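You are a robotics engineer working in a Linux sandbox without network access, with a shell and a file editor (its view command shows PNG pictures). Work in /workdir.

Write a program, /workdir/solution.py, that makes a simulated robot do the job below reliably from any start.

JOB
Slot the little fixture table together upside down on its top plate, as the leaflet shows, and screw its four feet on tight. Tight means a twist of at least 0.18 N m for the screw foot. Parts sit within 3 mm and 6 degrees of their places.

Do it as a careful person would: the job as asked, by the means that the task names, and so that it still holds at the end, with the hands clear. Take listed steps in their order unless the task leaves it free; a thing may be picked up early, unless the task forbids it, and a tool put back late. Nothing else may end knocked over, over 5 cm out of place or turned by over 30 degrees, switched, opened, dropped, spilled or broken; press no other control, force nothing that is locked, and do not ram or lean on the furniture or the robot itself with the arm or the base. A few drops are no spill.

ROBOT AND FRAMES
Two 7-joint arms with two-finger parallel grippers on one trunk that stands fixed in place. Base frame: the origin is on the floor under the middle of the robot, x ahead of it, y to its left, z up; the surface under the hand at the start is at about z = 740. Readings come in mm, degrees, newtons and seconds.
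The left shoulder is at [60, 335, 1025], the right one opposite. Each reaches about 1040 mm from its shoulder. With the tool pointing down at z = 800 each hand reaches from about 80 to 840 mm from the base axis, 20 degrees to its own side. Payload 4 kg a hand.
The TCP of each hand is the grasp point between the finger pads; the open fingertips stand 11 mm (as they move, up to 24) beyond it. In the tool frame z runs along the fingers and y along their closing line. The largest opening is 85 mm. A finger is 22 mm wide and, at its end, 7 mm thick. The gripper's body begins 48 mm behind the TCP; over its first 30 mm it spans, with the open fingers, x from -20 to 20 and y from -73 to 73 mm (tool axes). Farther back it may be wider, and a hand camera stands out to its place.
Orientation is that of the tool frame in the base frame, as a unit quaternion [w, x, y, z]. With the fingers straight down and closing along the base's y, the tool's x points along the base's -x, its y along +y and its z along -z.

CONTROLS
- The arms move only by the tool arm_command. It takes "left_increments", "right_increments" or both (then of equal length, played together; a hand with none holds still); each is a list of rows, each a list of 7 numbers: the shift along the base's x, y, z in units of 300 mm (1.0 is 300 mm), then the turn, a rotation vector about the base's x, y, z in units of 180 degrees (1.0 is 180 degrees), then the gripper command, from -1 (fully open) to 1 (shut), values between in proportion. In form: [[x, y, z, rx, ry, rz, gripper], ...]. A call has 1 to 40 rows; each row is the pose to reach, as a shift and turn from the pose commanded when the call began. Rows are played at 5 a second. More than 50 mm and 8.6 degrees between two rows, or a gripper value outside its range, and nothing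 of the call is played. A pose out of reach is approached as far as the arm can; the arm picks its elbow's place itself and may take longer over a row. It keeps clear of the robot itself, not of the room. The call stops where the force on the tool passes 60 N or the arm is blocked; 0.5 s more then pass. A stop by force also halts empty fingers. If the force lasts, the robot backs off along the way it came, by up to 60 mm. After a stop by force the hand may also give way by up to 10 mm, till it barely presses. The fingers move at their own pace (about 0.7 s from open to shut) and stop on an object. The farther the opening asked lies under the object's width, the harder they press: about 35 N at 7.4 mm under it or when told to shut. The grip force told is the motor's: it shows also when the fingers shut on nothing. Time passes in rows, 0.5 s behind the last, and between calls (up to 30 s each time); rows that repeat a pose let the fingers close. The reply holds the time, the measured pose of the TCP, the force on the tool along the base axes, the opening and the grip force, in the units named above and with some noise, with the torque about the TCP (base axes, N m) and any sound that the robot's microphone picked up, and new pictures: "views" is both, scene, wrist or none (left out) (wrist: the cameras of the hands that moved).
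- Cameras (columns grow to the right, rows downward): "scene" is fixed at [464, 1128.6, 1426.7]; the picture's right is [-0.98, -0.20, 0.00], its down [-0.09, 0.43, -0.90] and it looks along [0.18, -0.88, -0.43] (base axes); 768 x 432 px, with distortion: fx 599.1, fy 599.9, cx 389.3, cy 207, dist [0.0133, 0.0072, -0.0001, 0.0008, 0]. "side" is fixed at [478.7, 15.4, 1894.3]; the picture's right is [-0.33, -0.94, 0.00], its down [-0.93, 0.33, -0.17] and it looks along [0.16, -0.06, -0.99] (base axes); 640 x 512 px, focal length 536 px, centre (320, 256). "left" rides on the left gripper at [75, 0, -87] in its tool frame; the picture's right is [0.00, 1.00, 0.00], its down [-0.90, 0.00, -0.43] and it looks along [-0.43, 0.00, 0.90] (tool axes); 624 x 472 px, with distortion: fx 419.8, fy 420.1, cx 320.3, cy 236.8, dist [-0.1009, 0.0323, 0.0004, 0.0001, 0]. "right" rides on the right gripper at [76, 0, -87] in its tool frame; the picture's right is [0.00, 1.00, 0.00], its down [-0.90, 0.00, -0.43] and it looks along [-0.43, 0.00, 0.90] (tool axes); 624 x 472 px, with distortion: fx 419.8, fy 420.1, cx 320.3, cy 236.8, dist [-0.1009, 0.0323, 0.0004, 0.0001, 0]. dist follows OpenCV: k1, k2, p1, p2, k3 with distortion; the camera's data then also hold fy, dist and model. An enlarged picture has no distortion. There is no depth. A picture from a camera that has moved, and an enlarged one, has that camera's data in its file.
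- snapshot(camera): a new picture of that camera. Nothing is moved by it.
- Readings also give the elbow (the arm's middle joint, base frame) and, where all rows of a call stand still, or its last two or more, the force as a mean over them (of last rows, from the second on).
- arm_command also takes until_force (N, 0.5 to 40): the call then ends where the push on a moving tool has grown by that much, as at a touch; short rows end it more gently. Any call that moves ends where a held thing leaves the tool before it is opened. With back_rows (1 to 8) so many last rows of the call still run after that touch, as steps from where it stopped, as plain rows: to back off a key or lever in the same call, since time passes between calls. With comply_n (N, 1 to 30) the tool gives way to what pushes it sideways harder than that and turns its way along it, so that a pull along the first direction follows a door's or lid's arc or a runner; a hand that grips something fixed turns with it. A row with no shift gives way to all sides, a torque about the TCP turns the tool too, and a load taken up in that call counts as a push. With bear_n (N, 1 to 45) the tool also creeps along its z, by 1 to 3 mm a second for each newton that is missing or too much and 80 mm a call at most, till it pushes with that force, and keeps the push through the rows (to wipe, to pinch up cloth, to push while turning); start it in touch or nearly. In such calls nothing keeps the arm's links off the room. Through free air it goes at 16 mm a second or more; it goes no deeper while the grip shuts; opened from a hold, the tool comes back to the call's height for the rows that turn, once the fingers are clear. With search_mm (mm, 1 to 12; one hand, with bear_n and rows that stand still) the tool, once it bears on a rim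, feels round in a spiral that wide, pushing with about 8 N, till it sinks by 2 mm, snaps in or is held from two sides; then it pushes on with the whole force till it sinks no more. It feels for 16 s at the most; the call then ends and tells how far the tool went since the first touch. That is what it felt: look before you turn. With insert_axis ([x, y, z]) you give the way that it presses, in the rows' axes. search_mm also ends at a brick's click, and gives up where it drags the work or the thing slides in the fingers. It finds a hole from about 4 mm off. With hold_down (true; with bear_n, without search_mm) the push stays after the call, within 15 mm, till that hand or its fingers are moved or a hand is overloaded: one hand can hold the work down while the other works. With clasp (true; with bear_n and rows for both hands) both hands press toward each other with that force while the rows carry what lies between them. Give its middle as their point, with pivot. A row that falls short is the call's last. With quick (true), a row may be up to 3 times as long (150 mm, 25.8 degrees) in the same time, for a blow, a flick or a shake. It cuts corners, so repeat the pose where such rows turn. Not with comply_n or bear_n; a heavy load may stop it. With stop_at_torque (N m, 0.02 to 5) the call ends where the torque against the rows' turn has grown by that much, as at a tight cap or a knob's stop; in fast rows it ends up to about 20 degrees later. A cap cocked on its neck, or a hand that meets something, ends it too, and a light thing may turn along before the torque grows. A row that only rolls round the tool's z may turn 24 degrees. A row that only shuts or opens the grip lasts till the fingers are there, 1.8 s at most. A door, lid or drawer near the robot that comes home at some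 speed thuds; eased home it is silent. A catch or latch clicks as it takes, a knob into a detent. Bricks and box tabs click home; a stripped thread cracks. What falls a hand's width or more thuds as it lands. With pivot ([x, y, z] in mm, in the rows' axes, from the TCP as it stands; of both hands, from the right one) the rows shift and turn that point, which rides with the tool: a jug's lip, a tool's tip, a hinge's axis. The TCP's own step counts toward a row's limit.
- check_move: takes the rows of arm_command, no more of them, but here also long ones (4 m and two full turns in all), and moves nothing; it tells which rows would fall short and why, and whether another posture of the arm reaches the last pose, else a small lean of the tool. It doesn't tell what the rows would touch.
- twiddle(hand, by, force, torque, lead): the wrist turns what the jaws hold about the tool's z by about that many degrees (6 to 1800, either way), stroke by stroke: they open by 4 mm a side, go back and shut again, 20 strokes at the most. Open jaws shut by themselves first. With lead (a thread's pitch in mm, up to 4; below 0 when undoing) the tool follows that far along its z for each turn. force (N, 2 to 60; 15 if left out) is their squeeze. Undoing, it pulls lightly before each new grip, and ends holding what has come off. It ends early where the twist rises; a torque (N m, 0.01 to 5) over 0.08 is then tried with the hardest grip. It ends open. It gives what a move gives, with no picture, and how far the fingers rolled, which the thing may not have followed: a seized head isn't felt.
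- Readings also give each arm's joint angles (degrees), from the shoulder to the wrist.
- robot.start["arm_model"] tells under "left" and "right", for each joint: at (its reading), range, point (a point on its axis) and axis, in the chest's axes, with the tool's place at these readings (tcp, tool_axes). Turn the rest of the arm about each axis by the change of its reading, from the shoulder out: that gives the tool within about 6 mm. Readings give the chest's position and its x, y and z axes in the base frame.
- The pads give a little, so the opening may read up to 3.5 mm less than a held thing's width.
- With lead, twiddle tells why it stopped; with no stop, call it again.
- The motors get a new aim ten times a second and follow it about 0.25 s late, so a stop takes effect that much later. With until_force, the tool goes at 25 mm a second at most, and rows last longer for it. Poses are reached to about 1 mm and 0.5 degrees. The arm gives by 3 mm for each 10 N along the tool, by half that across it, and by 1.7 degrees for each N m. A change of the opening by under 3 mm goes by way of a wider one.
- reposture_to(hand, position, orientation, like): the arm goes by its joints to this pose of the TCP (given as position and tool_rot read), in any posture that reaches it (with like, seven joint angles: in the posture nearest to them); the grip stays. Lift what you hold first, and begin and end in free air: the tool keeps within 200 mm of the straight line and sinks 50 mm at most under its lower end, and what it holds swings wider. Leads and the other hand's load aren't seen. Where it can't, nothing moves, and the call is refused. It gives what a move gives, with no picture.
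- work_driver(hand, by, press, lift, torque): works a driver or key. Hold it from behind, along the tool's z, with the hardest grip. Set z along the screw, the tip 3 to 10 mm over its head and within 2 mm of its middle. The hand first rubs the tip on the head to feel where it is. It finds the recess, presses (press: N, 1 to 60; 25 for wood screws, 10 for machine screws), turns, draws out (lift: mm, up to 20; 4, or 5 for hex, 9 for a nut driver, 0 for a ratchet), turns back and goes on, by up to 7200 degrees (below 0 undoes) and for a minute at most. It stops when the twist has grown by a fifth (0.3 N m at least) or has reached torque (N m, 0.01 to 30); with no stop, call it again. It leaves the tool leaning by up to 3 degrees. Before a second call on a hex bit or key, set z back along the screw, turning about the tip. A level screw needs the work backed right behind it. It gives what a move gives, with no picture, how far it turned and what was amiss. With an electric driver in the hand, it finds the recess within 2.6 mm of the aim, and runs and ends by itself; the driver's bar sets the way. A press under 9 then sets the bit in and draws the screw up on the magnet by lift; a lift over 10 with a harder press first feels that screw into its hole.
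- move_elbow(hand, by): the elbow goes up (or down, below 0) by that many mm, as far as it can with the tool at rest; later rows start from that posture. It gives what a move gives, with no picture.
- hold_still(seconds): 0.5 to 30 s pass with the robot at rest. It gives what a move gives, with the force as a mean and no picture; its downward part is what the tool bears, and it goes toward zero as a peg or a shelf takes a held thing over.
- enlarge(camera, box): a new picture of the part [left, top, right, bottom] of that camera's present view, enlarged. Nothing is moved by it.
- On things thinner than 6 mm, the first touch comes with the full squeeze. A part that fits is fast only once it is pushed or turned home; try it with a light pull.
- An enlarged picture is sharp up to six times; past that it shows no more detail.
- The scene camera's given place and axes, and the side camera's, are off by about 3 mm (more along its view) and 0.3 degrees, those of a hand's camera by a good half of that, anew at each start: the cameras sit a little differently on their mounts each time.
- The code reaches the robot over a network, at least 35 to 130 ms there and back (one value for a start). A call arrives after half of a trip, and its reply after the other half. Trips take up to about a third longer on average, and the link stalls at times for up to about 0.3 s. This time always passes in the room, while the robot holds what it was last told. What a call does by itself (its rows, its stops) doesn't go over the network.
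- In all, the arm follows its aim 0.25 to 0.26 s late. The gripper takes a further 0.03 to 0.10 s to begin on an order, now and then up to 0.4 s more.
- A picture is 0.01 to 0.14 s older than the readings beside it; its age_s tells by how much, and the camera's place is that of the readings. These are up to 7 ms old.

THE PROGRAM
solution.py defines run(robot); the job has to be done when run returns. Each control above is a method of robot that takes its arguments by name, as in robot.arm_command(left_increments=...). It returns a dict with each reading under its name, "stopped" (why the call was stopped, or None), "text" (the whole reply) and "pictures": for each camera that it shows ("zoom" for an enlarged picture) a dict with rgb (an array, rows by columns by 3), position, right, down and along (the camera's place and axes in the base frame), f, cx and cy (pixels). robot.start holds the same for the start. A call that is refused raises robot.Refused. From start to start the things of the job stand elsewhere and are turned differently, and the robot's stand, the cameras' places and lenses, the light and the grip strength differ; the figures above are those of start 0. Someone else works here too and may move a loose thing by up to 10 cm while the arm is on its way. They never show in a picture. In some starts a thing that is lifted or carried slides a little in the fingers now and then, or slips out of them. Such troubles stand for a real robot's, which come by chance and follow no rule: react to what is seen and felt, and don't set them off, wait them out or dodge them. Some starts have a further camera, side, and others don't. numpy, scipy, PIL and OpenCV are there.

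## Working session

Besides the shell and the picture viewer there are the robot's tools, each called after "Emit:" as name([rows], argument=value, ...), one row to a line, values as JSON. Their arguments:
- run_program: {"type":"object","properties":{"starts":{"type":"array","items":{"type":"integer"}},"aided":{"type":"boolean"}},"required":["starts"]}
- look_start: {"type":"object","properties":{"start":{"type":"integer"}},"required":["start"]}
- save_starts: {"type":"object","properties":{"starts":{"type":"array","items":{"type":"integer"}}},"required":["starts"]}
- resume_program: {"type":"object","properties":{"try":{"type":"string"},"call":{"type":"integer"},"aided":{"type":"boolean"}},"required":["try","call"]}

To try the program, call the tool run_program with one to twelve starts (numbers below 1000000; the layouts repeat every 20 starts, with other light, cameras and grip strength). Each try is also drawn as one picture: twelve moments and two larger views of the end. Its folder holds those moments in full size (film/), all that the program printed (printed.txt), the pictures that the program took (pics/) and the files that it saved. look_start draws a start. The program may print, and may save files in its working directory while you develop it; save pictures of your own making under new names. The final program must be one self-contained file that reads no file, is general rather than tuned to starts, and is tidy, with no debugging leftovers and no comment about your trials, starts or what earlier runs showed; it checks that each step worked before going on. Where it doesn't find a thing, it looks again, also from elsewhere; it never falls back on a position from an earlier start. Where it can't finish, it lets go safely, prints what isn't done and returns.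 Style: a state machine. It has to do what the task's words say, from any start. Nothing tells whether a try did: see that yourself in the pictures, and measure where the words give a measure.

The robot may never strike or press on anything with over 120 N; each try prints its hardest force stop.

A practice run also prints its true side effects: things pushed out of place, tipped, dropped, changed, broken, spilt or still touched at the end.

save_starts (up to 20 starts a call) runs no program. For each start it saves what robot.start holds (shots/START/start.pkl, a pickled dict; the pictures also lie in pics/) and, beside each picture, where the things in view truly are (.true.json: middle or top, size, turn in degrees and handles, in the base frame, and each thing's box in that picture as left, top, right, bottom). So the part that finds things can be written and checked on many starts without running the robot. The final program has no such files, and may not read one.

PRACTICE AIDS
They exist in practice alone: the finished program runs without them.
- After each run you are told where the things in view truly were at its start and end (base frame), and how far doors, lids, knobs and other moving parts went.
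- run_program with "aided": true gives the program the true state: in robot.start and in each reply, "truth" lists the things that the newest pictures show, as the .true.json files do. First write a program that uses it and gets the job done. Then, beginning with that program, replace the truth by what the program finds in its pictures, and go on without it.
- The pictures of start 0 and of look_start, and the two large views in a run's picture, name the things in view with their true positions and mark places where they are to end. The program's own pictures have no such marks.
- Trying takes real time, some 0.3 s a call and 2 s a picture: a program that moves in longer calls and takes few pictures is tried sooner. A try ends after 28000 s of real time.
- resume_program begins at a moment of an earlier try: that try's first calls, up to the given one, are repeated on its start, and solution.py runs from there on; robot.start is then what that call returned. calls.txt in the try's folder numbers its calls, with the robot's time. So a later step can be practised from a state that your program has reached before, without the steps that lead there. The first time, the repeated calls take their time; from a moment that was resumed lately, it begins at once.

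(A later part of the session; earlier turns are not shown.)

```bash
cd /workdir; mkdir -p tools v; cat > tools/mont.py <<'E'
import sys, cv2, numpy as np
def mont(ims, cols, w=None):
    if w: ims=[cv2.resize(i,(w,int(i.shape[0]*w/i.shape[1])),interpolation=cv2.INTER_AREA if w<i.shape[1] else cv2.INTER_CUBIC) for i in ims]
    H=max(i.shape[0] for i in ims); W=max(i.shape[1] for i in ims)
    rows=(len(ims)+cols-1)//cols
    o=np.zeros((rows*H,cols*W,3),np.uint8)
    for k,i in enumerate(ims):
        o[k//cols*H:k//cols*H+i.shape[0],k%cols*W:k%cols*W+i.shape[1]]=i
    return o
if __name__=='__main__':
    out,cols,w=sys.argv[1],int(sys.argv[2]),int(sys.argv[3])
    ims=[]
    for f in sys.argv[4:]:
        i=cv2.imread(f); cv2.putText(i,f[-28:],(4,16),0,0.55,(0,255,255),1); ims.append(i)
    cv2.imwrite(out,mont(ims,cols,w or None))
E
python3 - <<'E'
import pickle,json,glob
for s in range(20):
    d=pickle.load(open(f'shots/{s}/start.pkl','rb'))
    print(s,list(d['pictures']),d['left_position'],d['right_position'],d['chest position'],d['chest axes'][0], d['left_tool_rot'], d['right_tool_rot'])
    for c in ['scene','side']:
        if c in d['pictures']: p=d['pictures'][c]; print('   ',c,p['position'],p['along'],p['f'],p['rgb'].shape)
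    p=d['pictures']['left']; print('   ',p['f'],p['rgb'].shape,p.get('dist'))
    T={}
    for f in glob.glob(f'shots/{s}/pics/*.true.json'):
        for t in json.load(open(f))['things']:
            T[(t['name'],tuple(t['centre']))]=t
    for n in sorted(set(k[0] for k in T)):
        print('    ',n,[ (*map(int,t['centre']),int(t['yaw']),t['tilt']) for k,t in T.items() if k[0]==n], set(tuple(t['size']) for k,t in T.items() if k[0]==n))
E
```

```text
0 ['scene', 'right', 'left', 'side'] [438.1, 139.9, 1081.7] [514.9, -291.9, 998.5] [-0.1, 0.0, 1024.9] [1.0, 0.0, 0.0] [0.0, 0.0, 1.0, -0.001] [0.0, 0.0, 1.0, 0.0]
    scene [ 464.  1128.6 1426.7] [ 0.1768 -0.8831 -0.4347] 599.1 (432, 768, 3)
    side [ 478.7   15.4 1894.3] [ 0.1584 -0.0556 -0.9858] 536.5 (512, 640, 3)
    419.8 (472, 624, 3) [-1.009e-01  3.230e-02  4.000e-04  1.000e-04  0.000e+00]
     cross rib [(635, -315, 774, 0, 0), (635, -350, 774, 0, 0), (635, -385, 774, 0, 0), (635, -420, 774, 0, 0), (635, -455, 774, 0, 0)] {(188.0, 4.0, 36.0)}
     long rib [(680, 200, 775, 0, 0), (680, 165, 775, 0, 0), (680, 130, 775, 0, 0), (680, 96, 775, 0, 4)] {(288.0, 4.0, 41.0)}
     screw foot [(606, -593, 749, 87, 0)] {(34.0, 34.0, 19.0)}
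     stub leg [(907, 209, 789, -133, 0), (745, 6, 761, -173, 90), (793, 75, 790, 91, 27), (726, 348, 789, 8, 0)] {(30.0, 30.0, 98.0)}
     tie bar [(773, -385, 762, -90, 0), (827, -385, 762, -90, 0)] {(156.0, 24.0, 6.0)}
1 ['scene', 'right', 'left', 'side'] [482.7, 249.9, 1027.6] [433.2, -621.5, 1045.3] [-0.2, -0.2, 1024.9] [1.0, 0.0, 0.0] [0.0, 0.0, 1.0, 0.0] [0.0, 0.0, 1.0, 0.0]
    scene [ 110.8  759.7 1285. ] [ 0.5216 -0.7    -0.4878] 535.9 (432, 768, 3)
    side [ 455.2 -267.1 1937.4] [ 0.1238  0.2402 -0.9628] 484.7 (512, 640, 3)
    419.8 (472, 624, 3) [-1.009e-01  3.230e-02  4.000e-04  1.000e-04  0.000e+00]
     cross rib [(635, -165, 774, 0, 0), (635, -200, 774, 0, 0), (635, -235, 774, 0, 0), (635, -270, 774, 0, 0), (635, -305, 774, 0, 0)] {(188.0, 4.0, 36.0)}
     long rib [(672, 396, 775, 2, 0), (673, 361, 775, 2, 0), (675, 326, 775, 2, 0), (676, 291, 775, 2, 0)] {(288.0, 4.0, 41.0)}
     screw foot [(502, -368, 749, 73, 0)] {(34.0, 34.0, 19.0)}
     stub leg [(563, 195, 789, -148, 0), (751, 177, 761, -5, 90), (496, 458, 789, 146, 0), (595, 436, 801, 15, 0)] {(30.0, 30.0, 98.0)}
     tie bar [(773, -235, 762, -90, 0), (827, -235, 762, -90, 0)] {(156.0, 24.0, 6.0)}
2 ['scene', 'right', 'left', 'side'] [502.1, 208.0, 995.1] [468.4, -275.7, 1043.3] [-0.0, 0.2, 1024.8] [1.0, -0.0004, 0.0] [0.0, 0.0, 1.0, 0.0] [0.0, 0.001, 1.0, 0.0]
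    scene [ 232.9 -994.8 1272.7] [ 0.3701  0.8246 -0.4279] 599.1 (432, 768, 3)
    side [ 756.9 -224.4 1942.2] [-0.2011  0.1468 -0.9685] 444.9 (512, 640, 3)
    419.8 (472, 624, 3) [-1.009e-01  3.230e-02  4.000e-04  1.000e-04  0.000e+00]
     cross rib [(613, -251, 774, -1, 0), (613, -286, 774, -1, 0), (612, -321, 774, -1, 0), (611, -356, 774, -1, 0), (610, -391, 774, -1, 0)] {(188.0, 4.0, 36.0)}
     long rib [(679, 242, 775, 1, 0), (680, 207, 775, 1, 0), (681, 172, 775, 1, 0), (682, 137, 775, 1, 0)] {(288.0, 4.0, 41.0)}
     screw foot [(488, -255, 749, 3, 0)] {(34.0, 34.0, 19.0)}
     stub leg [(498, 28, 755, -35, 90), (537, 285, 801, 70, 0), (835, -6, 789, 96, 0), (537, 383, 789, 79, 0)] {(30.0, 30.0, 98.0)}
     tie bar [(750, -324, 762, -91, 0), (804, -325, 762, -91, 0)] {(156.0, 24.0, 6.0)}
3 ['scene', 'right', 'left', 'side'] [499.8, 213.2, 1009.8] [524.3, -141.4, 1014.7] [0.0, 0.0, 1024.7] [1.0, -0.0004, 0.0] [0.0, 0.0, 1.0, 0.0] [0.0, 0.0, 1.0, 0.001]
    scene [  -13.  -1123.5  1180. ] [ 0.51    0.8221 -0.2532] 599.1 (432, 768, 3)
    side [ 655.2  233.3 1923.4] [-0.1206 -0.0942 -0.9882] 516.1 (512, 640, 3)
    419.8 (472, 624, 3) [-1.009e-01  3.230e-02  4.000e-04  1.000e-04  0.000e+00]
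     cross rib [(635, -115, 774, 0, 0), (635, -150, 774, 0, 0), (635, -185, 774, 0, 0), (635, -220, 774, 0, 0), (635, -255, 774, 0, 0)] {(188.0, 4.0, 36.0)}
     long rib [(680, 400, 775, 0, 0), (680, 365, 775, 0, 0), (680, 330, 775, 0, 0), (680, 295, 775, 0, 0)] {(288.0, 4.0, 41.0)}
     screw foot [(673, -389, 749, 46, 0)] {(34.0, 34.0, 19.0)}
     stub leg [(857, 250, 755, 100, 90), (544, 188, 755, 0, 90), (689, 204, 795, 98, 0), (570, 541, 789, -59, 0)] {(30.0, 30.0, 98.0)}
     tie bar [(773, -185, 762, -90, 0), (827, -185, 762, -90, 0)] {(156.0, 24.0, 6.0)}
4 ['scene', 'right', 'left', 'side'] [497.4, 218.9, 1035.8] [510.0, -187.6, 1040.7] [-0.0, 0.0, 1024.7] [1.0, -0.0004, 0.0] [0.0, 0.0, 1.0, 0.0] [0.0, 0.001, 1.0, 0.0]
    scene [ 263.4  838.5 1193.2] [ 0.4    -0.8334 -0.3813] 592.0 (432, 768, 3)
    side [ 427.   207.4 1840.7] [ 0.1748 -0.2268 -0.9581] 544.1 (512, 640, 3)
    419.8 (472, 624, 3) [-1.009e-01  3.230e-02  4.000e-04  1.000e-04  0.000e+00]
     cross rib [(608, -250, 774, 8, 0), (612, -285, 774, 8, 0), (617, -320, 774, 8, 0), (621, -354, 774, 8, 0), (626, -389, 774, 8, 0)] {(188.0, 4.0, 36.0)}
     long rib [(680, 307, 775, 1, 0), (680, 272, 775, 1, 0), (681, 237, 775, 1, 0), (681, 202, 775, 1, 0)] {(288.0, 4.0, 41.0)}
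     screw foot [(623, -142, 755, -92, 0)] {(34.0, 34.0, 19.0)}
     stub leg [(527, 162, 755, 74, 90), (845, 128, 789, 125, 0), (655, 455, 789, 72, 0), (555, 342, 801, -9, 0)] {(30.0, 30.0, 98.0)}
     tie bar [(754, -302, 762, -82, 0), (807, -295, 762, -82, 0)] {(156.0, 24.0, 6.0)}
5 ['scene', 'right', 'left', 'side'] [498.9, 216.0, 1007.5] [497.9, -218.2, 1017.6] [0.0, 0.2, 1024.9] [1.0, -0.0004, 0.0] [0.0, 0.0, 1.0, 0.0] [0.001, 0.001, 1.0, 0.0]
    scene [-104.5 1519.8 1533.5] [ 0.4502 -0.8038 -0.3888] 599.1 (432, 768, 3)
    side [ 417.   -28.2 1888.9] [ 0.1919  0.0591 -0.9796] 573.2 (512, 640, 3)
    419.8 (472, 624, 3) [-1.009e-01  3.230e-02  4.000e-04  1.000e-04  0.000e+00]
     cross rib [(630, -131, 774, 0, 0), (630, -166, 774, 0, 0), (630, -201, 774, 0, 0), (630, -236, 774, 0, 0), (629, -271, 774, 0, 0)] {(188.0, 4.0, 36.0)}
     long rib [(669, 398, 775, 2, 0), (670, 363, 775, 2, 0), (671, 328, 775, 2, 0), (673, 293, 775, 2, 0)] {(288.0, 4.0, 41.0)}
     screw foot [(669, -386, 749, -6, 0)] {(34.0, 34.0, 19.0)}
     stub leg [(642, 547, 789, 116, 0), (885, 474, 789, 124, 0), (892, 408, 789, 47, 0), (535, 240, 755, -48, 90)] {(30.0, 30.0, 98.0)}
     tie bar [(768, -201, 762, -90, 0), (822, -202, 762, -90, 0)] {(156.0, 24.0, 6.0)}
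6 ['scene', 'right', 'left', 'side'] [378.1, 678.5, 1002.8] [524.0, -142.6, 1010.2] [0.0, 0.1, 1024.8] [1.0, -0.0004, 0.0] [0.0, 0.0, 1.0, 0.0] [0.0, 0.0, 1.0, -0.001]
    scene [  16.1 -697.6 1089.9] [ 0.6684  0.7018 -0.2464] 599.1 (432, 768, 3)
    side [ 494.5  498.6 1919.9] [ 0.1934 -0.2944 -0.9359] 571.8 (512, 640, 3)
    419.8 (472, 624, 3) [-1.009e-01  3.230e-02  4.000e-04  1.000e-04  0.000e+00]
     cross rib [(685, -115, 774, 0, 0), (685, -150, 774, 0, 0), (685, -185, 774, 0, 0), (685, -220, 774, 0, 0), (685, -255, 774, 0, 0)] {(188.0, 4.0, 36.0)}
     long rib [(741, 417, 775, 1, 0), (741, 382, 775, 1, 0), (742, 347, 775, 1, 0), (743, 312, 775, 1, 0)] {(288.0, 4.0, 41.0)}
     screw foot [(771, -55, 755, -114, 0)] {(34.0, 34.0, 19.0)}
     stub leg [(590, 515, 801, 34, 0), (863, 568, 789, -59, 0), (720, 516, 801, 135, 0), (731, 238, 795, 55, 0)] {(30.0, 30.0, 98.0)}
     tie bar [(823, -185, 762, -90, 0), (877, -185, 762, -90, 0)] {(156.0, 24.0, 6.0)}
7 ['scene', 'right', 'left', 'side'] [463.6, 577.3, 1023.0] [508.0, -367.7, 990.5] [0.0, -0.0, 1024.8] [1.0, -0.0004, 0.0] [0.0, 0.001, 1.0, 0.0] [0.0, 0.0, 1.0, 0.0]
    scene [ 102.4 -951.1 1099.5] [ 0.6045  0.751  -0.2657] 599.1 (432, 768, 3)
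    side [ 321.3  221.3 2308.2] [ 0.2235 -0.1934 -0.9553] 703.4 (512, 640, 3)
    419.8 (472, 624, 3) [-1.009e-01  3.230e-02  4.000e-04  1.000e-04  0.000e+00]
     cross rib [(677, -301, 774, 0, 0), (677, -336, 774, 0, 0), (677, -371, 774, 0, 0), (677, -406, 774, 0, 0), (677, -441, 774, 0, 0)] {(188.0, 4.0, 36.0)}
     long rib [(750, 195, 775, -5, 0), (747, 160, 775, -5, 0), (744, 125, 775, -5, 0), (741, 90, 775, -5, 0)] {(288.0, 4.0, 41.0)}
     screw foot [(732, -620, 749, -6, 0)] {(34.0, 34.0, 19.0)}
     stub leg [(618, 294, 801, -19, 0), (550, 204, 789, 77, 0), (893, -55, 789, -172, 0), (685, 259, 801, -96, 0)] {(30.0, 30.0, 98.0)}
     tie bar [(815, -370, 762, -90, 0), (869, -370, 762, -90, 0)] {(156.0, 24.0, 6.0)}
8 ['scene', 'right', 'left', 'side'] [433.2, 154.6, 1054.3] [484.6, -245.9, 1067.2] [-0.1, 0.2, 1024.8] [1.0, -0.0004, 0.0] [0.0, 0.0, 1.0, 0.0] [0.001, 0.001, 1.0, 0.0]
    scene [ 158.4  741.8 1147.1] [ 0.5602 -0.7733 -0.2969] 599.1 (432, 768, 3)
    side [ 435.9 -206.1 1872.1] [ 0.2322  0.147  -0.9615] 515.3 (512, 640, 3)
    419.8 (472, 624, 3) [-1.009e-01  3.230e-02  4.000e-04  1.000e-04  0.000e+00]
     cross rib [(635, -265, 774, 0, 0), (635, -300, 774, 0, 0), (635, -335, 774, 0, 0), (635, -370, 774, 0, 0), (635, -405, 774, 0, 0)] {(188.0, 4.0, 36.0)}
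     long rib [(671, 237, 775, 2, 0), (672, 202, 775, 2, 0), (673, 167, 775, 2, 0), (674, 132, 775, 2, 0)] {(288.0, 4.0, 41.0)}
     screw foot [(572, -530, 749, -35, 0)] {(34.0, 34.0, 19.0)}
     stub leg [(668, 298, 801, -70, 0), (513, 37, 755, -92, 90), (527, 289, 801, 127, 0), (790, 385, 789, -133, 0)] {(30.0, 30.0, 98.0)}
     tie bar [(773, -335, 762, -90, 0), (827, -335, 762, -90, 0)] {(156.0, 24.0, 6.0)}
9 ['scene', 'right', 'left', 'side'] [495.1, 225.0, 989.9] [516.2, -169.1, 984.0] [0.1, -0.0, 1024.8] [1.0, -0.0004, 0.0] [0.0, 0.0, 1.0, 0.0] [0.0, 0.0, 1.0, 0.0]
    scene [  645.3 -1286.   1303.3] [-0.0087  0.9307 -0.3657] 599.1 (432, 768, 3)
    side [ 499.6 -212.2 1901.5] [ 0.1296  0.1654 -0.9777] 410.8 (512, 640, 3)
    419.8 (472, 624, 3) [-1.009e-01  3.230e-02  4.000e-04  1.000e-04  0.000e+00]
     cross rib [(635, -215, 774, 0, 0), (635, -250, 774, 0, 0), (635, -285, 774, 0, 0), (635, -320, 774, 0, 0), (635, -355, 774, 0, 0)] {(188.0, 4.0, 36.0)}
     long rib [(682, 323, 775, 1, 0), (683, 288, 775, 1, 0), (684, 253, 775, 1, 0), (684, 218, 775, 1, 0)] {(288.0, 4.0, 41.0)}
     screw foot [(656, -487, 749, 81, 0)] {(34.0, 34.0, 19.0)}
     stub leg [(768, 451, 789, -24, 0), (530, 449, 789, -59, 0), (592, 528, 755, -158, 90), (902, 345, 755, -179, 90)] {(30.0, 30.0, 98.0)}
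     tie bar [(773, -285, 762, -90, 0), (827, -285, 762, -90, 0)] {(156.0, 24.0, 6.0)}
10 ['scene', 'right', 'left', 'side'] [528.4, 127.4, 979.7] [484.4, -246.9, 1036.8] [-0.0, -0.0, 1024.8] [1.0, -0.0004, 0.0] [0.0, 0.0, 1.0, 0.0] [0.001, 0.001, 1.0, 0.0]
    scene [ 313.8  833.9 1118. ] [ 0.4357 -0.8527 -0.2884] 599.1 (432, 768, 3)
    side [ 764.5  -25.3 1903. ] [-0.1326  0.0382 -0.9904] 494.3 (512, 640, 3)
    419.8 (472, 624, 3) [-1.009e-01  3.230e-02  4.000e-04  1.000e-04  0.000e+00]
     cross rib [(643, -269, 774, -1, 0), (642, -304, 774, -1, 0), (641, -339, 774, -1, 0), (640, -374, 774, -1, 0), (639, -409, 774, -1, 0)] {(188.0, 4.0, 36.0)}
     long rib [(680, 250, 775, 0, 0), (680, 215, 775, 0, 0), (680, 180, 775, 0, 0), (680, 146, 775, 0, 4)] {(288.0, 4.0, 41.0)}
     screw foot [(556, -448, 761, -158, 0)] {(34.0, 34.0, 19.0)}
     stub leg [(632, 389, 789, 106, 0), (624, 122, 789, -178, 32), (783, 48, 795, -130, 0), (840, 393, 789, -14, 0)] {(30.0, 30.0, 98.0)}
     tie bar [(779, -342, 762, -91, 0), (833, -343, 762, -91, 0)] {(156.0, 24.0, 6.0)}
11 ['scene', 'right', 'left', 'side'] [512.0, 182.2, 978.1] [487.7, -240.0, 986.5] [-0.0, -0.0, 1024.8] [1.0, -0.0004, 0.0] [0.0, 0.0, 1.0, 0.0] [0.001, 0.001, 1.0, 0.0]
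    scene [  67.4 1025.5 1318.5] [ 0.4349 -0.8237 -0.3639] 599.1 (432, 768, 3)
    side [ 715.5 -182.4 1885.1] [-0.0919  0.0478 -0.9946] 563.3 (512, 640, 3)
    419.8 (472, 624, 3) [-1.009e-01  3.230e-02  4.000e-04  1.000e-04  0.000e+00]
     cross rib [(649, -268, 774, -3, 0), (647, -303, 774, -3, 0), (645, -338, 774, -3, 0), (643, -373, 774, -3, 0), (640, -408, 774, -3, 0)] {(188.0, 4.0, 36.0)}
     long rib [(680, 250, 775, 0, 0), (680, 215, 775, 0, 0), (680, 180, 775, 0, 0), (680, 145, 775, 0, 0)] {(288.0, 4.0, 41.0)}
     screw foot [(519, -468, 752, 26, 25)] {(34.0, 34.0, 19.0)}
     stub leg [(631, 386, 789, 101, 0), (717, 18, 795, 173, 0), (866, 4, 755, -117, 90), (860, 61, 755, -151, 90)] {(30.0, 30.0, 98.0)}
     tie bar [(782, -346, 762, -93, 0), (836, -349, 762, -93, 0)] {(156.0, 24.0, 6.0)}
12 ['scene', 'right', 'left', 'side'] [445.5, 114.2, 1048.4] [457.2, -294.1, 1022.8] [0.0, 0.0, 1024.8] [1.0, -0.0004, 0.0] [0.0, 0.001, 1.0, 0.0] [0.0, 0.001, 1.0, 0.0]
    scene [  -1.7 1067.8 1393.1] [ 0.4449 -0.7876 -0.4263] 599.1 (432, 768, 3)
    side [ 424.8 -285.5 1862.1] [ 0.1833  0.1601 -0.9699] 562.8 (512, 640, 3)
    419.8 (472, 624, 3) [-1.009e-01  3.230e-02  4.000e-04  1.000e-04  0.000e+00]
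     cross rib [(614, -281, 774, -2, 0), (613, -316, 774, -2, 0), (612, -351, 774, -2, 0), (611, -386, 774, -2, 0), (610, -421, 774, -2, 0)] {(188.0, 4.0, 36.0)}
     long rib [(680, 250, 775, 0, 0), (680, 215, 775, 0, 0), (680, 180, 775, 0, 0), (680, 146, 775, 0, 5)] {(288.0, 4.0, 41.0)}
     screw foot [(812, -510, 761, -175, 0)] {(34.0, 34.0, 19.0)}
     stub leg [(547, 433, 755, 31, 90), (691, 118, 787, -90, 46), (527, 396, 789, 6, 0), (604, 64, 795, 113, 0)] {(30.0, 30.0, 98.0)}
     tie bar [(750, -354, 762, -92, 0), (804, -356, 762, -92, 0)] {(156.0, 24.0, 6.0)}
13 ['scene', 'right', 'left', 'side'] [491.7, 231.6, 1064.8] [483.8, -247.7, 992.0] [-0.1, 0.0, 1024.8] [1.0, 0.0, 0.0] [0.0, 0.0, 1.0, 0.0] [0.0, 0.0, 1.0, 0.0]
    scene [ 135.3 1213.4 1136.4] [ 0.4362 -0.8787 -0.1939] 599.1 (432, 768, 3)
    side [ 410.5 -127.5 1856.5] [ 0.231   0.1214 -0.9653] 475.8 (512, 640, 3)
    419.8 (472, 624, 3) [-1.009e-01  3.230e-02  4.000e-04  1.000e-04  0.000e+00]
     cross rib [(632, -169, 774, 0, 0), (632, -204, 774, 0, 0), (633, -239, 774, 0, 0), (633, -274, 774, 0, 0), (633, -309, 774, 0, 0)] {(188.0, 4.0, 36.0)}
     long rib [(666, 342, 775, -2, 0), (665, 307, 775, -2, 0), (664, 272, 775, -2, 0), (663, 237, 775, -2, 0)] {(288.0, 4.0, 41.0)}
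     screw foot [(776, -383, 761, 132, 0)] {(34.0, 34.0, 19.0)}
     stub leg [(721, 426, 801, 98, 0), (565, 128, 755, 95, 90), (889, 398, 789, 126, 0), (785, 486, 789, -164, 0)] {(30.0, 30.0, 98.0)}
     tie bar [(771, -238, 762, -90, 0), (825, -238, 762, -90, 0)] {(156.0, 24.0, 6.0)}
14 ['scene', 'right', 'left', 'side'] [447.0, 107.3, 1053.5] [544.6, -362.9, 978.3] [0.1, -0.0, 1024.8] [1.0, -0.0004, 0.0] [0.0, 0.001, 1.0, -0.001] [0.0, 0.0, 1.0, 0.0]
    scene [ 464.2  903.8 1201.9] [ 0.0974 -0.9054 -0.4132] 524.4 (432, 768, 3)
    side [ 574.5   45.5 1941.5] [ 0.0062 -0.1018 -0.9948] 428.4 (512, 640, 3)
    419.8 (472, 624, 3) [-1.009e-01  3.230e-02  4.000e-04  1.000e-04  0.000e+00]
     cross rib [(635, -315, 774, 0, 0), (635, -350, 774, 0, 0), (635, -385, 774, 0, 0), (635, -420, 774, 0, 0), (635, -455, 774, 0, 0)] {(188.0, 4.0, 36.0)}
     long rib [(664, 238, 775, 0, 0), (664, 203, 775, 0, 0), (664, 168, 775, 0, 0), (664, 133, 775, 0, 0)] {(288.0, 4.0, 41.0)}
     screw foot [(662, -267, 753, -105, 30)] {(34.0, 34.0, 19.0)}
     stub leg [(507, 37, 789, 48, 0), (604, 20, 795, -147, 0), (656, 408, 755, 14, 90), (523, 335, 801, 104, 0)] {(30.0, 30.0, 98.0)}
     tie bar [(773, -385, 762, -90, 0), (827, -385, 762, -90, 0)] {(156.0, 24.0, 6.0)}
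15 ['scene', 'right', 'left', 'side'] [316.4, 565.8, 1066.7] [527.1, -276.5, 983.3] [0.0, -0.0, 1024.9] [1.0, 0.0, 0.0] [0.0, 0.0, 1.0, 0.0] [0.0, 0.0, 1.0, 0.0]
    scene [  247.  -1309.6  1333.7] [ 0.2756  0.8871 -0.3703] 599.1 (432, 768, 3)
    side [ 295.8  175.8 1952.6] [ 0.2282 -0.1769 -0.9574] 540.0 (512, 640, 3)
    419.8 (472, 624, 3) [-1.009e-01  3.230e-02  4.000e-04  1.000e-04  0.000e+00]
     cross rib [(605, -250, 774, 3, 0), (607, -285, 774, 3, 0), (608, -320, 774, 3, 0), (610, -355, 774, 3, 0), (611, -390, 774, 3, 0)] {(188.0, 4.0, 36.0)}
     long rib [(698, 335, 775, 8, 0), (703, 301, 775, 8, 0), (708, 266, 775, 8, 0), (712, 231, 775, 8, 0)] {(288.0, 4.0, 41.0)}
     screw foot [(708, -493, 752, 83, 25)] {(34.0, 34.0, 19.0)}
     stub leg [(500, 339, 789, 77, 0), (773, 115, 795, 136, 0), (910, 315, 789, 84, 0), (598, 378, 801, -41, 0)] {(30.0, 30.0, 98.0)}
     tie bar [(746, -314, 762, -87, 0), (800, -311, 762, -87, 0)] {(156.0, 24.0, 6.0)}
16 ['scene', 'right', 'left', 'side'] [488.9, 237.6, 1045.6] [505.2, -200.5, 1039.5] [0.1, -0.0, 1024.5] [1.0, -0.0004, 0.0] [0.0, 0.0, 1.0, 0.0] [0.0, 0.001, 1.0, 0.0]
    scene [ 255.6  844.  1321.7] [ 0.4496 -0.7468 -0.49  ] 599.1 (432, 768, 3)
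    side [ 407.4  213.  1863.3] [ 0.2269 -0.1646 -0.9599] 521.5 (512, 640, 3)
    419.8 (472, 624, 3) [-1.009e-01  3.230e-02  4.000e-04  1.000e-04  0.000e+00]
     cross rib [(635, -165, 774, 0, 0), (635, -200, 774, 0, 0), (635, -235, 774, 0, 0), (635, -270, 774, 0, 0), (635, -305, 774, 0, 0)] {(188.0, 4.0, 36.0)}
     long rib [(650, 344, 775, 1, 0), (651, 309, 775, 1, 0), (652, 274, 775, 1, 0), (653, 239, 775, 1, 0)] {(288.0, 4.0, 41.0)}
     screw foot [(645, -463, 749, 89, 0)] {(34.0, 34.0, 19.0)}
     stub leg [(790, 519, 789, 129, 0), (689, 412, 801, -137, 0), (644, 149, 761, -27, 90), (677, 113, 795, -73, 0)] {(30.0, 30.0, 98.0)}
     tie bar [(773, -235, 762, -90, 0), (827, -235, 762, -90, 0)] {(156.0, 24.0, 6.0)}
17 ['scene', 'right', 'left', 'side'] [499.8, 212.7, 1020.6] [496.4, -221.4, 1029.6] [0.0, -0.0, 1024.8] [1.0, -0.0004, 0.0] [0.0, 0.0, 1.0, 0.0] [0.001, 0.001, 1.0, 0.0]
    scene [-215.3 1447.  1583.8] [ 0.4966 -0.7569 -0.4248] 599.1 (432, 768, 3)
    side [ 350.9  260.6 1858.8] [ 0.2266 -0.1805 -0.9571] 579.1 (512, 640, 3)
    419.8 (472, 624, 3) [-1.009e-01  3.230e-02  4.000e-04  1.000e-04  0.000e+00]
     cross rib [(641, -127, 774, 0, 0), (641, -162, 774, 0, 0), (641, -197, 774, 0, 0), (642, -232, 774, 0, 0), (642, -267, 774, 0, 0)] {(188.0, 4.0, 36.0)}
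     long rib [(704, 430, 775, -4, 0), (701, 395, 775, -4, 0), (699, 360, 775, -4, 0), (696, 326, 775, -4, 5)] {(288.0, 4.0, 41.0)}
     screw foot [(505, -255, 749, 171, 0)] {(34.0, 34.0, 19.0)}
     stub leg [(580, 480, 801, -19, 0), (674, 297, 785, 90, 42), (555, 567, 789, 75, 0), (704, 169, 795, -126, 0)] {(30.0, 30.0, 98.0)}
     tie bar [(779, -196, 762, -90, 0), (833, -196, 762, -90, 0)] {(156.0, 24.0, 6.0)}
18 ['scene', 'right', 'left', 'side'] [527.1, 131.8, 1024.8] [463.5, -284.0, 1039.6] [0.1, -0.1, 1024.9] [1.0, -0.0004, 0.0] [0.0, 0.0, 1.0, 0.0] [0.001, 0.001, 1.0, 0.0]
    scene [ 184.6 -891.1 1142.4] [ 0.4629  0.8325 -0.3044] 599.1 (432, 768, 3)
    side [ 315.6 -337.4 2181.2] [ 0.2056  0.2627 -0.9427] 703.4 (512, 640, 3)
    419.8 (472, 624, 3) [-1.009e-01  3.230e-02  4.000e-04  1.000e-04  0.000e+00]
     cross rib [(635, -215, 774, 0, 0), (635, -250, 774, 0, 0), (635, -285, 774, 0, 0), (635, -320, 774, 0, 0), (635, -355, 774, 0, 0)] {(188.0, 4.0, 36.0)}
     long rib [(672, 325, 775, 5, 0), (675, 290, 775, 5, 0), (678, 255, 775, 5, 0), (681, 220, 775, 5, 0)] {(288.0, 4.0, 41.0)}
     screw foot [(532, -137, 749, 26, 0)] {(34.0, 34.0, 19.0)}
     stub leg [(812, 416, 801, 96, 0), (574, 136, 789, 63, 0), (689, 61, 795, -126, 0), (531, 358, 801, -99, 0)] {(30.0, 30.0, 98.0)}
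     tie bar [(773, -285, 762, -90, 0), (827, -285, 762, -90, 0)] {(156.0, 24.0, 6.0)}
19 ['scene', 'right', 'left', 'side'] [452.1, 84.5, 1041.6] [470.3, -272.7, 1068.9] [0.0, -0.1, 1024.6] [1.0, -0.0004, 0.0] [0.0, 0.0, 1.0, 0.0] [0.0, 0.001, 1.0, 0.0]
    scene [ 205.8  767.  1326.7] [ 0.4654 -0.7251 -0.5076] 575.5 (432, 768, 3)
    side [ 443.1  111.6 1906.1] [ 0.1028 -0.0126 -0.9946] 454.1 (512, 640, 3)
    419.8 (472, 624, 3) [-1.009e-01  3.230e-02  4.000e-04  1.000e-04  0.000e+00]
     cross rib [(643, -267, 774, 0, 0), (643, -302, 774, 0, 0), (643, -337, 774, 0, 0), (643, -372, 774, 0, 0), (643, -407, 774, 0, 0)] {(188.0, 4.0, 36.0)}
     long rib [(683, 244, 775, -1, 0), (682, 209, 775, -1, 0), (682, 174, 775, -1, 0), (681, 139, 775, -1, 0)] {(288.0, 4.0, 41.0)}
     screw foot [(518, -483, 749, -25, 0)] {(34.0, 34.0, 19.0)}
     stub leg [(827, 384, 789, 37, 0), (672, 417, 789, -14, 0), (560, 55, 789, 114, 0), (561, 391, 789, -176, 0)] {(30.0, 30.0, 98.0)}
     tie bar [(781, -337, 762, -90, 0), (835, -337, 762, -90, 0)] {(156.0, 24.0, 6.0)}
```

```bash
cd /workdir; python3 tools/mont.py v/a.png 3 0 shots/{1,2,3,4,5,6}/pics/000_side.png
cat > solution.py <<'E'
import numpy as np, cv2
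from scipy.spatial.transform import Rotation as Rot
def run(robot):
    r=robot.enlarge(camera='side', box=[195,0,430,155]); print(r['text'], {k:(v if k!='rgb' else v.shape) for k,v in r['pictures']['zoom'].items()})
    # right hand looks at the leaflet
    R=Rot.from_rotvec([0,-np.radians(25),0])*Rot.from_quat([0,1,0,0])
    q=R.as_quat(); q=[q[3],q[0],q[1],q[2]]
    r=robot.reposture_to(hand='right',position=[720,-100,1080],orientation=q); print(r['text'])
    r=robot.snapshot(camera='right'); print(r['text'])
    r=robot.enlarge(camera='right', box=[0,0,624,472]);print(r['text'], {k:(v if k!='rgb' else v.shape) for k,v in r['pictures']['zoom'].items()})
E
```

```text
(no output)
```

View /workdir/v/a.png

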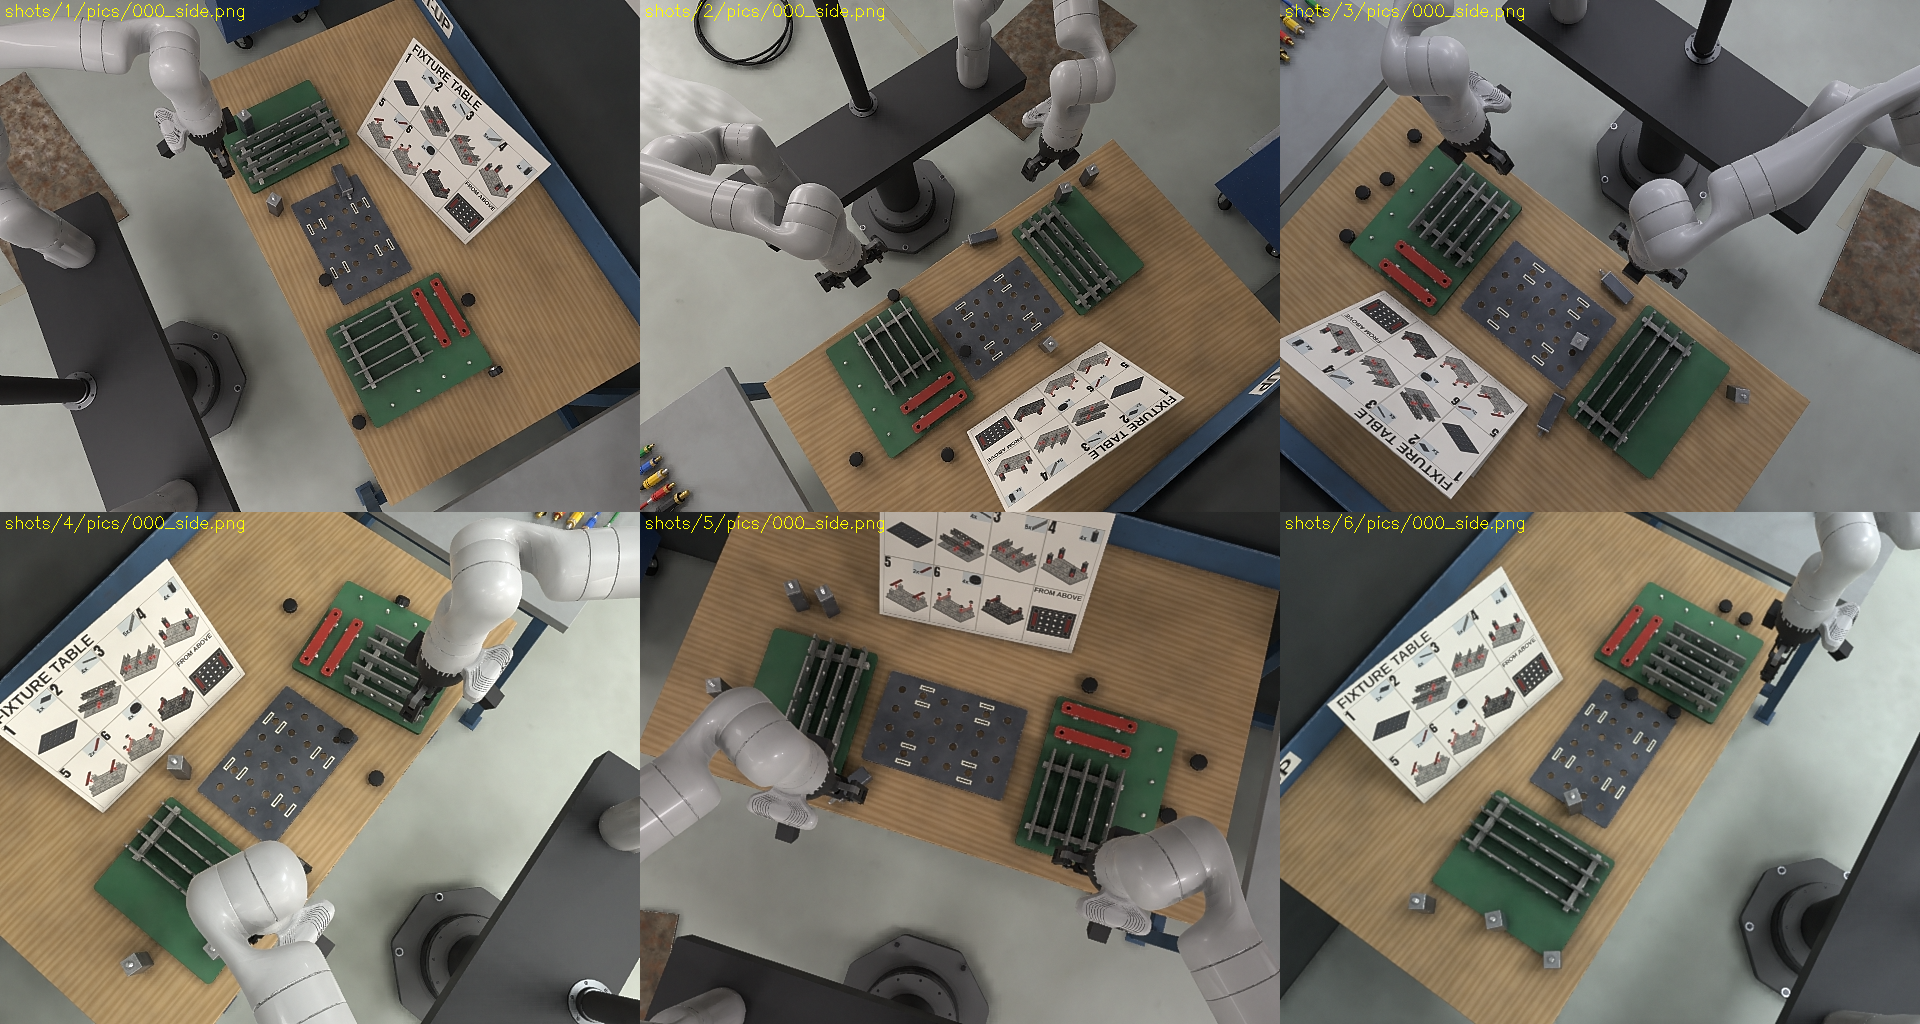

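Emit:
run_program(starts=[0], aided=true)

```text
start 0: the program ran to its end; ended at 3 s after 4 calls; force stops 0; side effects: none; picture: runs/002_start0/film.png
truly, at the start (base frame, mm): long rib middle [680.0, 200.0, 775.0], turned 0.0 degrees; long rib middle [680.0, 165.0, 775.0], turned 0.0 degrees; long rib middle [680.0, 130.0, 775.0], turned 0.0 degrees; long rib middle [680.0, 96.0, 775.0], turned 0.0 degrees; cross rib middle [635.0, -315.0, 774.0], turned 0.0 degrees; cross rib middle [635.0, -350.0, 774.0], turned 0.0 degrees; cross rib middle [635.0, -385.0, 774.0], turned 0.0 degrees; cross rib middle [635.0, -420.0, 774.0], turned 0.0 degrees; cross rib middle [635.0, -455.0, 774.0], turned 0.0 degrees; stub leg middle [907.0, 209.0, 789.0], turned -133.0 degrees; stub leg middle [745.0, 6.0, 761.0], turned -173.0 degrees; stub leg middle [793.0, 75.0, 790.0], turned 91.0 degrees; stub leg middle [726.0, 348.0, 789.0], turned 8.0 degrees; tie bar middle [773.0, -385.0, 762.0], turned -90.0 degrees; tie bar middle [827.0, -385.0, 762.0], turned -90.0 degrees; screw foot middle [606.0, -593.0, 749.0], turned 87.0 degrees
truly, at the end (base frame, mm): long rib middle [680.0, 200.0, 775.0], turned 0.0 degrees; long rib middle [680.0, 165.0, 775.0], turned 0.0 degrees; long rib middle [680.0, 130.0, 775.0], turned 0.0 degrees; long rib middle [680.0, 96.0, 775.0], turned 0.0 degrees; cross rib middle [635.0, -315.0, 774.0], turned 0.0 degrees; cross rib middle [635.0, -350.0, 774.0], turned 0.0 degrees; cross rib middle [635.0, -385.0, 774.0], turned 0.0 degrees; cross rib middle [635.0, -420.0, 774.0], turned 0.0 degrees; cross rib middle [635.0, -455.0, 774.0], turned 0.0 degrees; stub leg middle [907.0, 209.0, 789.0],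 turned -133.0 degrees; stub leg middle [745.0, 6.0, 761.0], turned -173.0 degrees; stub leg middle [793.0, 75.0, 790.0], turned 91.0 degrees; stub leg middle [726.0, 348.0, 789.0], turned 8.0 degrees; tie bar middle [773.0, -385.0, 762.0], turned -90.0 degrees; tie bar middle [827.0, -385.0, 762.0], turned -90.0 degrees; screw foot middle [606.0, -593.0, 749.0], turned 87.0 degrees
2.72 times; it has an f, cx and cy of its own {'position': array([ 478.7,   15.4, 1894.3]), 'right': array([-0.3313, -0.9435,  0.    ]), 'down': array([-0.9301,  0.3266, -0.1679]), 'along': array([ 0.1584, -0.0556, -0.9858]), 'f': 1461.2, 'cx': 340.4, 'cy': 697.2, 'age_s': 0.036, 'rgb': (512, 640, 3)}
t: 2.6
left_position: [438.1, 140.0, 1081.6]
left_tool_rot: [0.0, 0.0, 1.0, -0.001]
left_force: [-0.7, 0.2, -0.6]
left_torque: [-0.04, -0.02, 0.02]
left_grip_width: 85.2
left_finger_force: 0.0
left_joint angles: [5.0, 17.9, -30.3, 81.1, 8.9, 83.4, 144.9]
left_elbow: [186.4, 323.7, 1427.1]
right_position: [719.6, -100.1, 1080.2]
right_tool_rot: [0.217, -0.002, 0.976, 0.0]
right_force: [-0.3, -0.4, 0.0]
right_torque: [-0.02, 0.0, 0.01]
right_grip_width: 85.2
right_finger_force: 0.0
right_joint angles: [6.7, 44.7, -45.7, 48.9, 46.5, 76.3, 139.5]
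right_elbow: [353.0, -305.2, 1328.5]
chest position: [-0.1, 0.0, 1024.9]
chest axes: [[1.0, 0.0, 0.0], [0.0, 1.0, 0.0], [0.0, 0.0, 1.0]]
taken
0.93 times; it has an f, cx and cy of its own {'position': array([ 614.5,  -99.1, 1126.9]), 'right': array([-3.6e-03,  1.0e+00, -1.0e-04]), 'down': array([0.6368, 0.0023, 0.771 ]), 'along': array([ 0.771 ,  0.0028, -0.6368]), 'f': 390.0, 'cx': 320.5, 'cy': 236.6, 'age_s': 0.022, 'rgb': (471, 624, 3)}
```

```bash
cd /workdir; ls -R runs/ | head -40; cat runs/002_start0/calls.txt; python3 tools/mont.py v/a.png 2 900 runs/002_start0/pics/*zoom*.png
```

```text
runs/:
002_start0

runs/002_start0:
calls.txt
film
film.png
pics
printed.txt
solution.py

runs/002_start0/film:
00_0s.png
01_0s.png
02_0s.png
03_0s.png
04_0s.png
05_0s.png
06_3s.png
07_3s.png
08_3s.png
09_3s.png
10_3s.png
11_3s.png

runs/002_start0/pics:
000_left.json
000_left.png
000_right.json
000_right.png
000_scene.json
000_scene.png
000_side.json
000_side.png
001_zoom.json
001_zoom.png
003_right.json
003_right.png
004_zoom.json
004_zoom.png
1 0.1 s enlarge
2 2.6 s reposture_to
3 2.6 s snapshot
4 2.7 s enlarge
```

View /workdir/v/a.png

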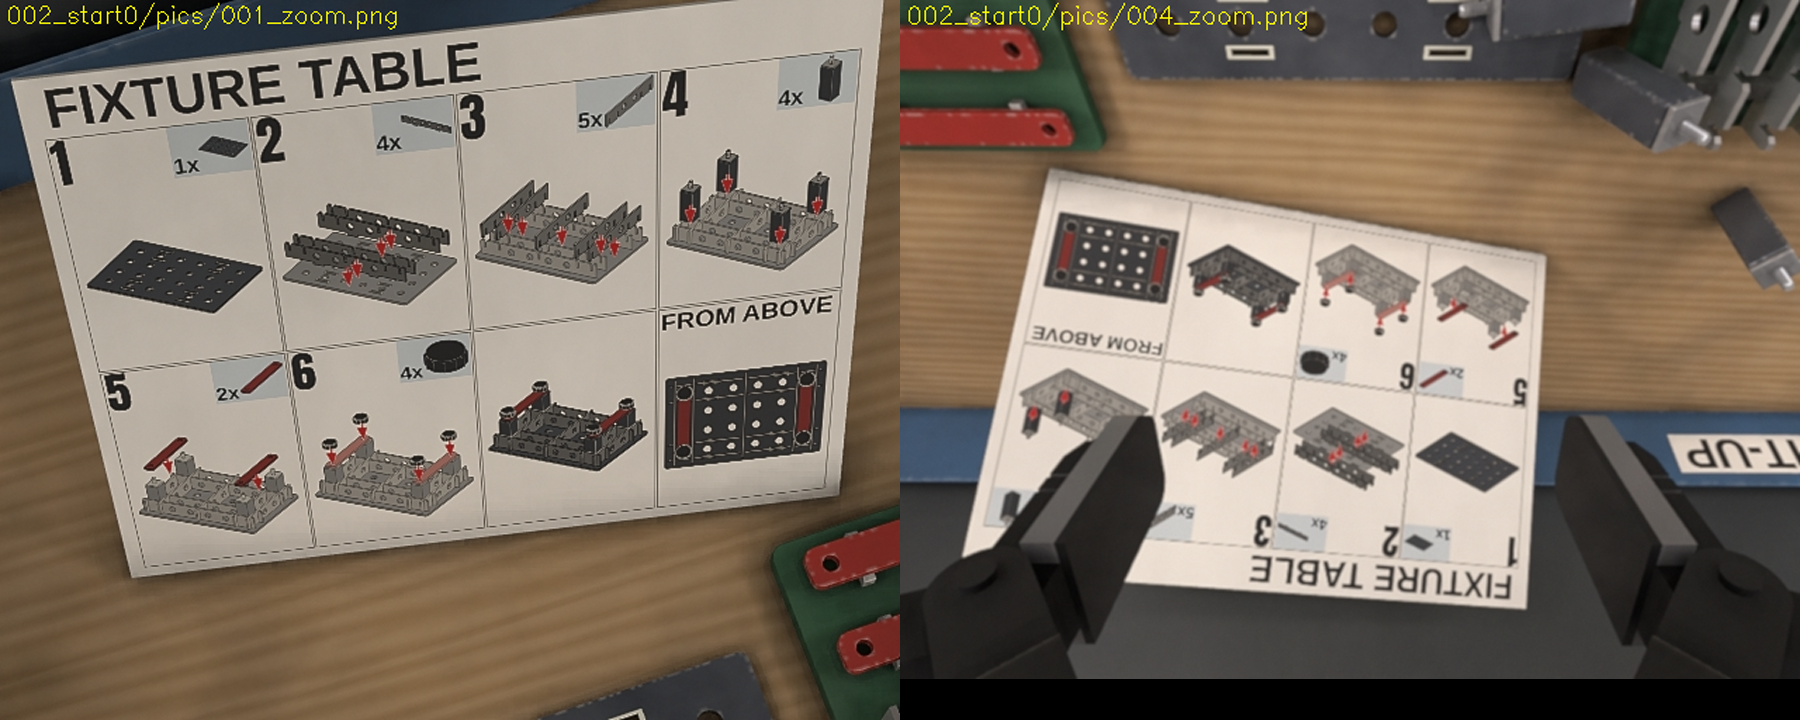

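```bash
cd /workdir; cat > solution.py <<'E'
import numpy as np, cv2, pickle
from scipy.spatial.transform import Rotation as Rot
DOWN=Rot.from_quat([0,1,0,0])
def quat(R):
    q=R.as_quat(); return [float(q[3]),float(q[0]),float(q[1]),float(q[2])]
def run(robot):
    print(robot.start.get('truth'))
    for b in [[255,28,322,85],[312,20,375,82],[362,12,425,78],[362,75,425,135],[215,88,278,150],[268,85,328,145]]:
        robot.enlarge(camera='side', box=b)
    def look(hand,target,dist,az,el):
        # camera looks at the target along azimuth az, el below the horizontal
        R=Rot.from_euler('z',az,degrees=True)*Rot.from_euler('y',el-64.5,degrees=True)*DOWN
        along=R.apply([-0.4305,0,0.9026])
        cam=np.array(target)-dist*along
        p=cam-R.apply([75.5,0,-87])
        try:
            r=robot.reposture_to(hand=hand,position=p.tolist(),orientation=quat(R)); print(r[hand+'_position'],r[hand+'_joint angles'])
        except robot.Refused as e:
            print('refused',e); return
        r=robot.snapshot(camera=hand)
    look('right',[700,-100,746],380,0,90)
    robot.enlarge(camera='right', box=[100,50,320,216])
    robot.enlarge(camera='right', box=[300,50,520,216])
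    robot.enlarge(camera='right', box=[100,180,320,346])
    robot.enlarge(camera='right', box=[300,180,520,346])
    look('right',[635,-315,760],290,-90,40)
    robot.enlarge(camera='right', box=[160,100,480,342])
    look('right',[740,-440,760],400,0,90)
    look('left',[680,200,760],350,-90,40)
    robot.enlarge(camera='left', box=[110,120,340,294])
    robot.enlarge(camera='left', box=[300,120,530,294])
E
```

```text
(no output)
```

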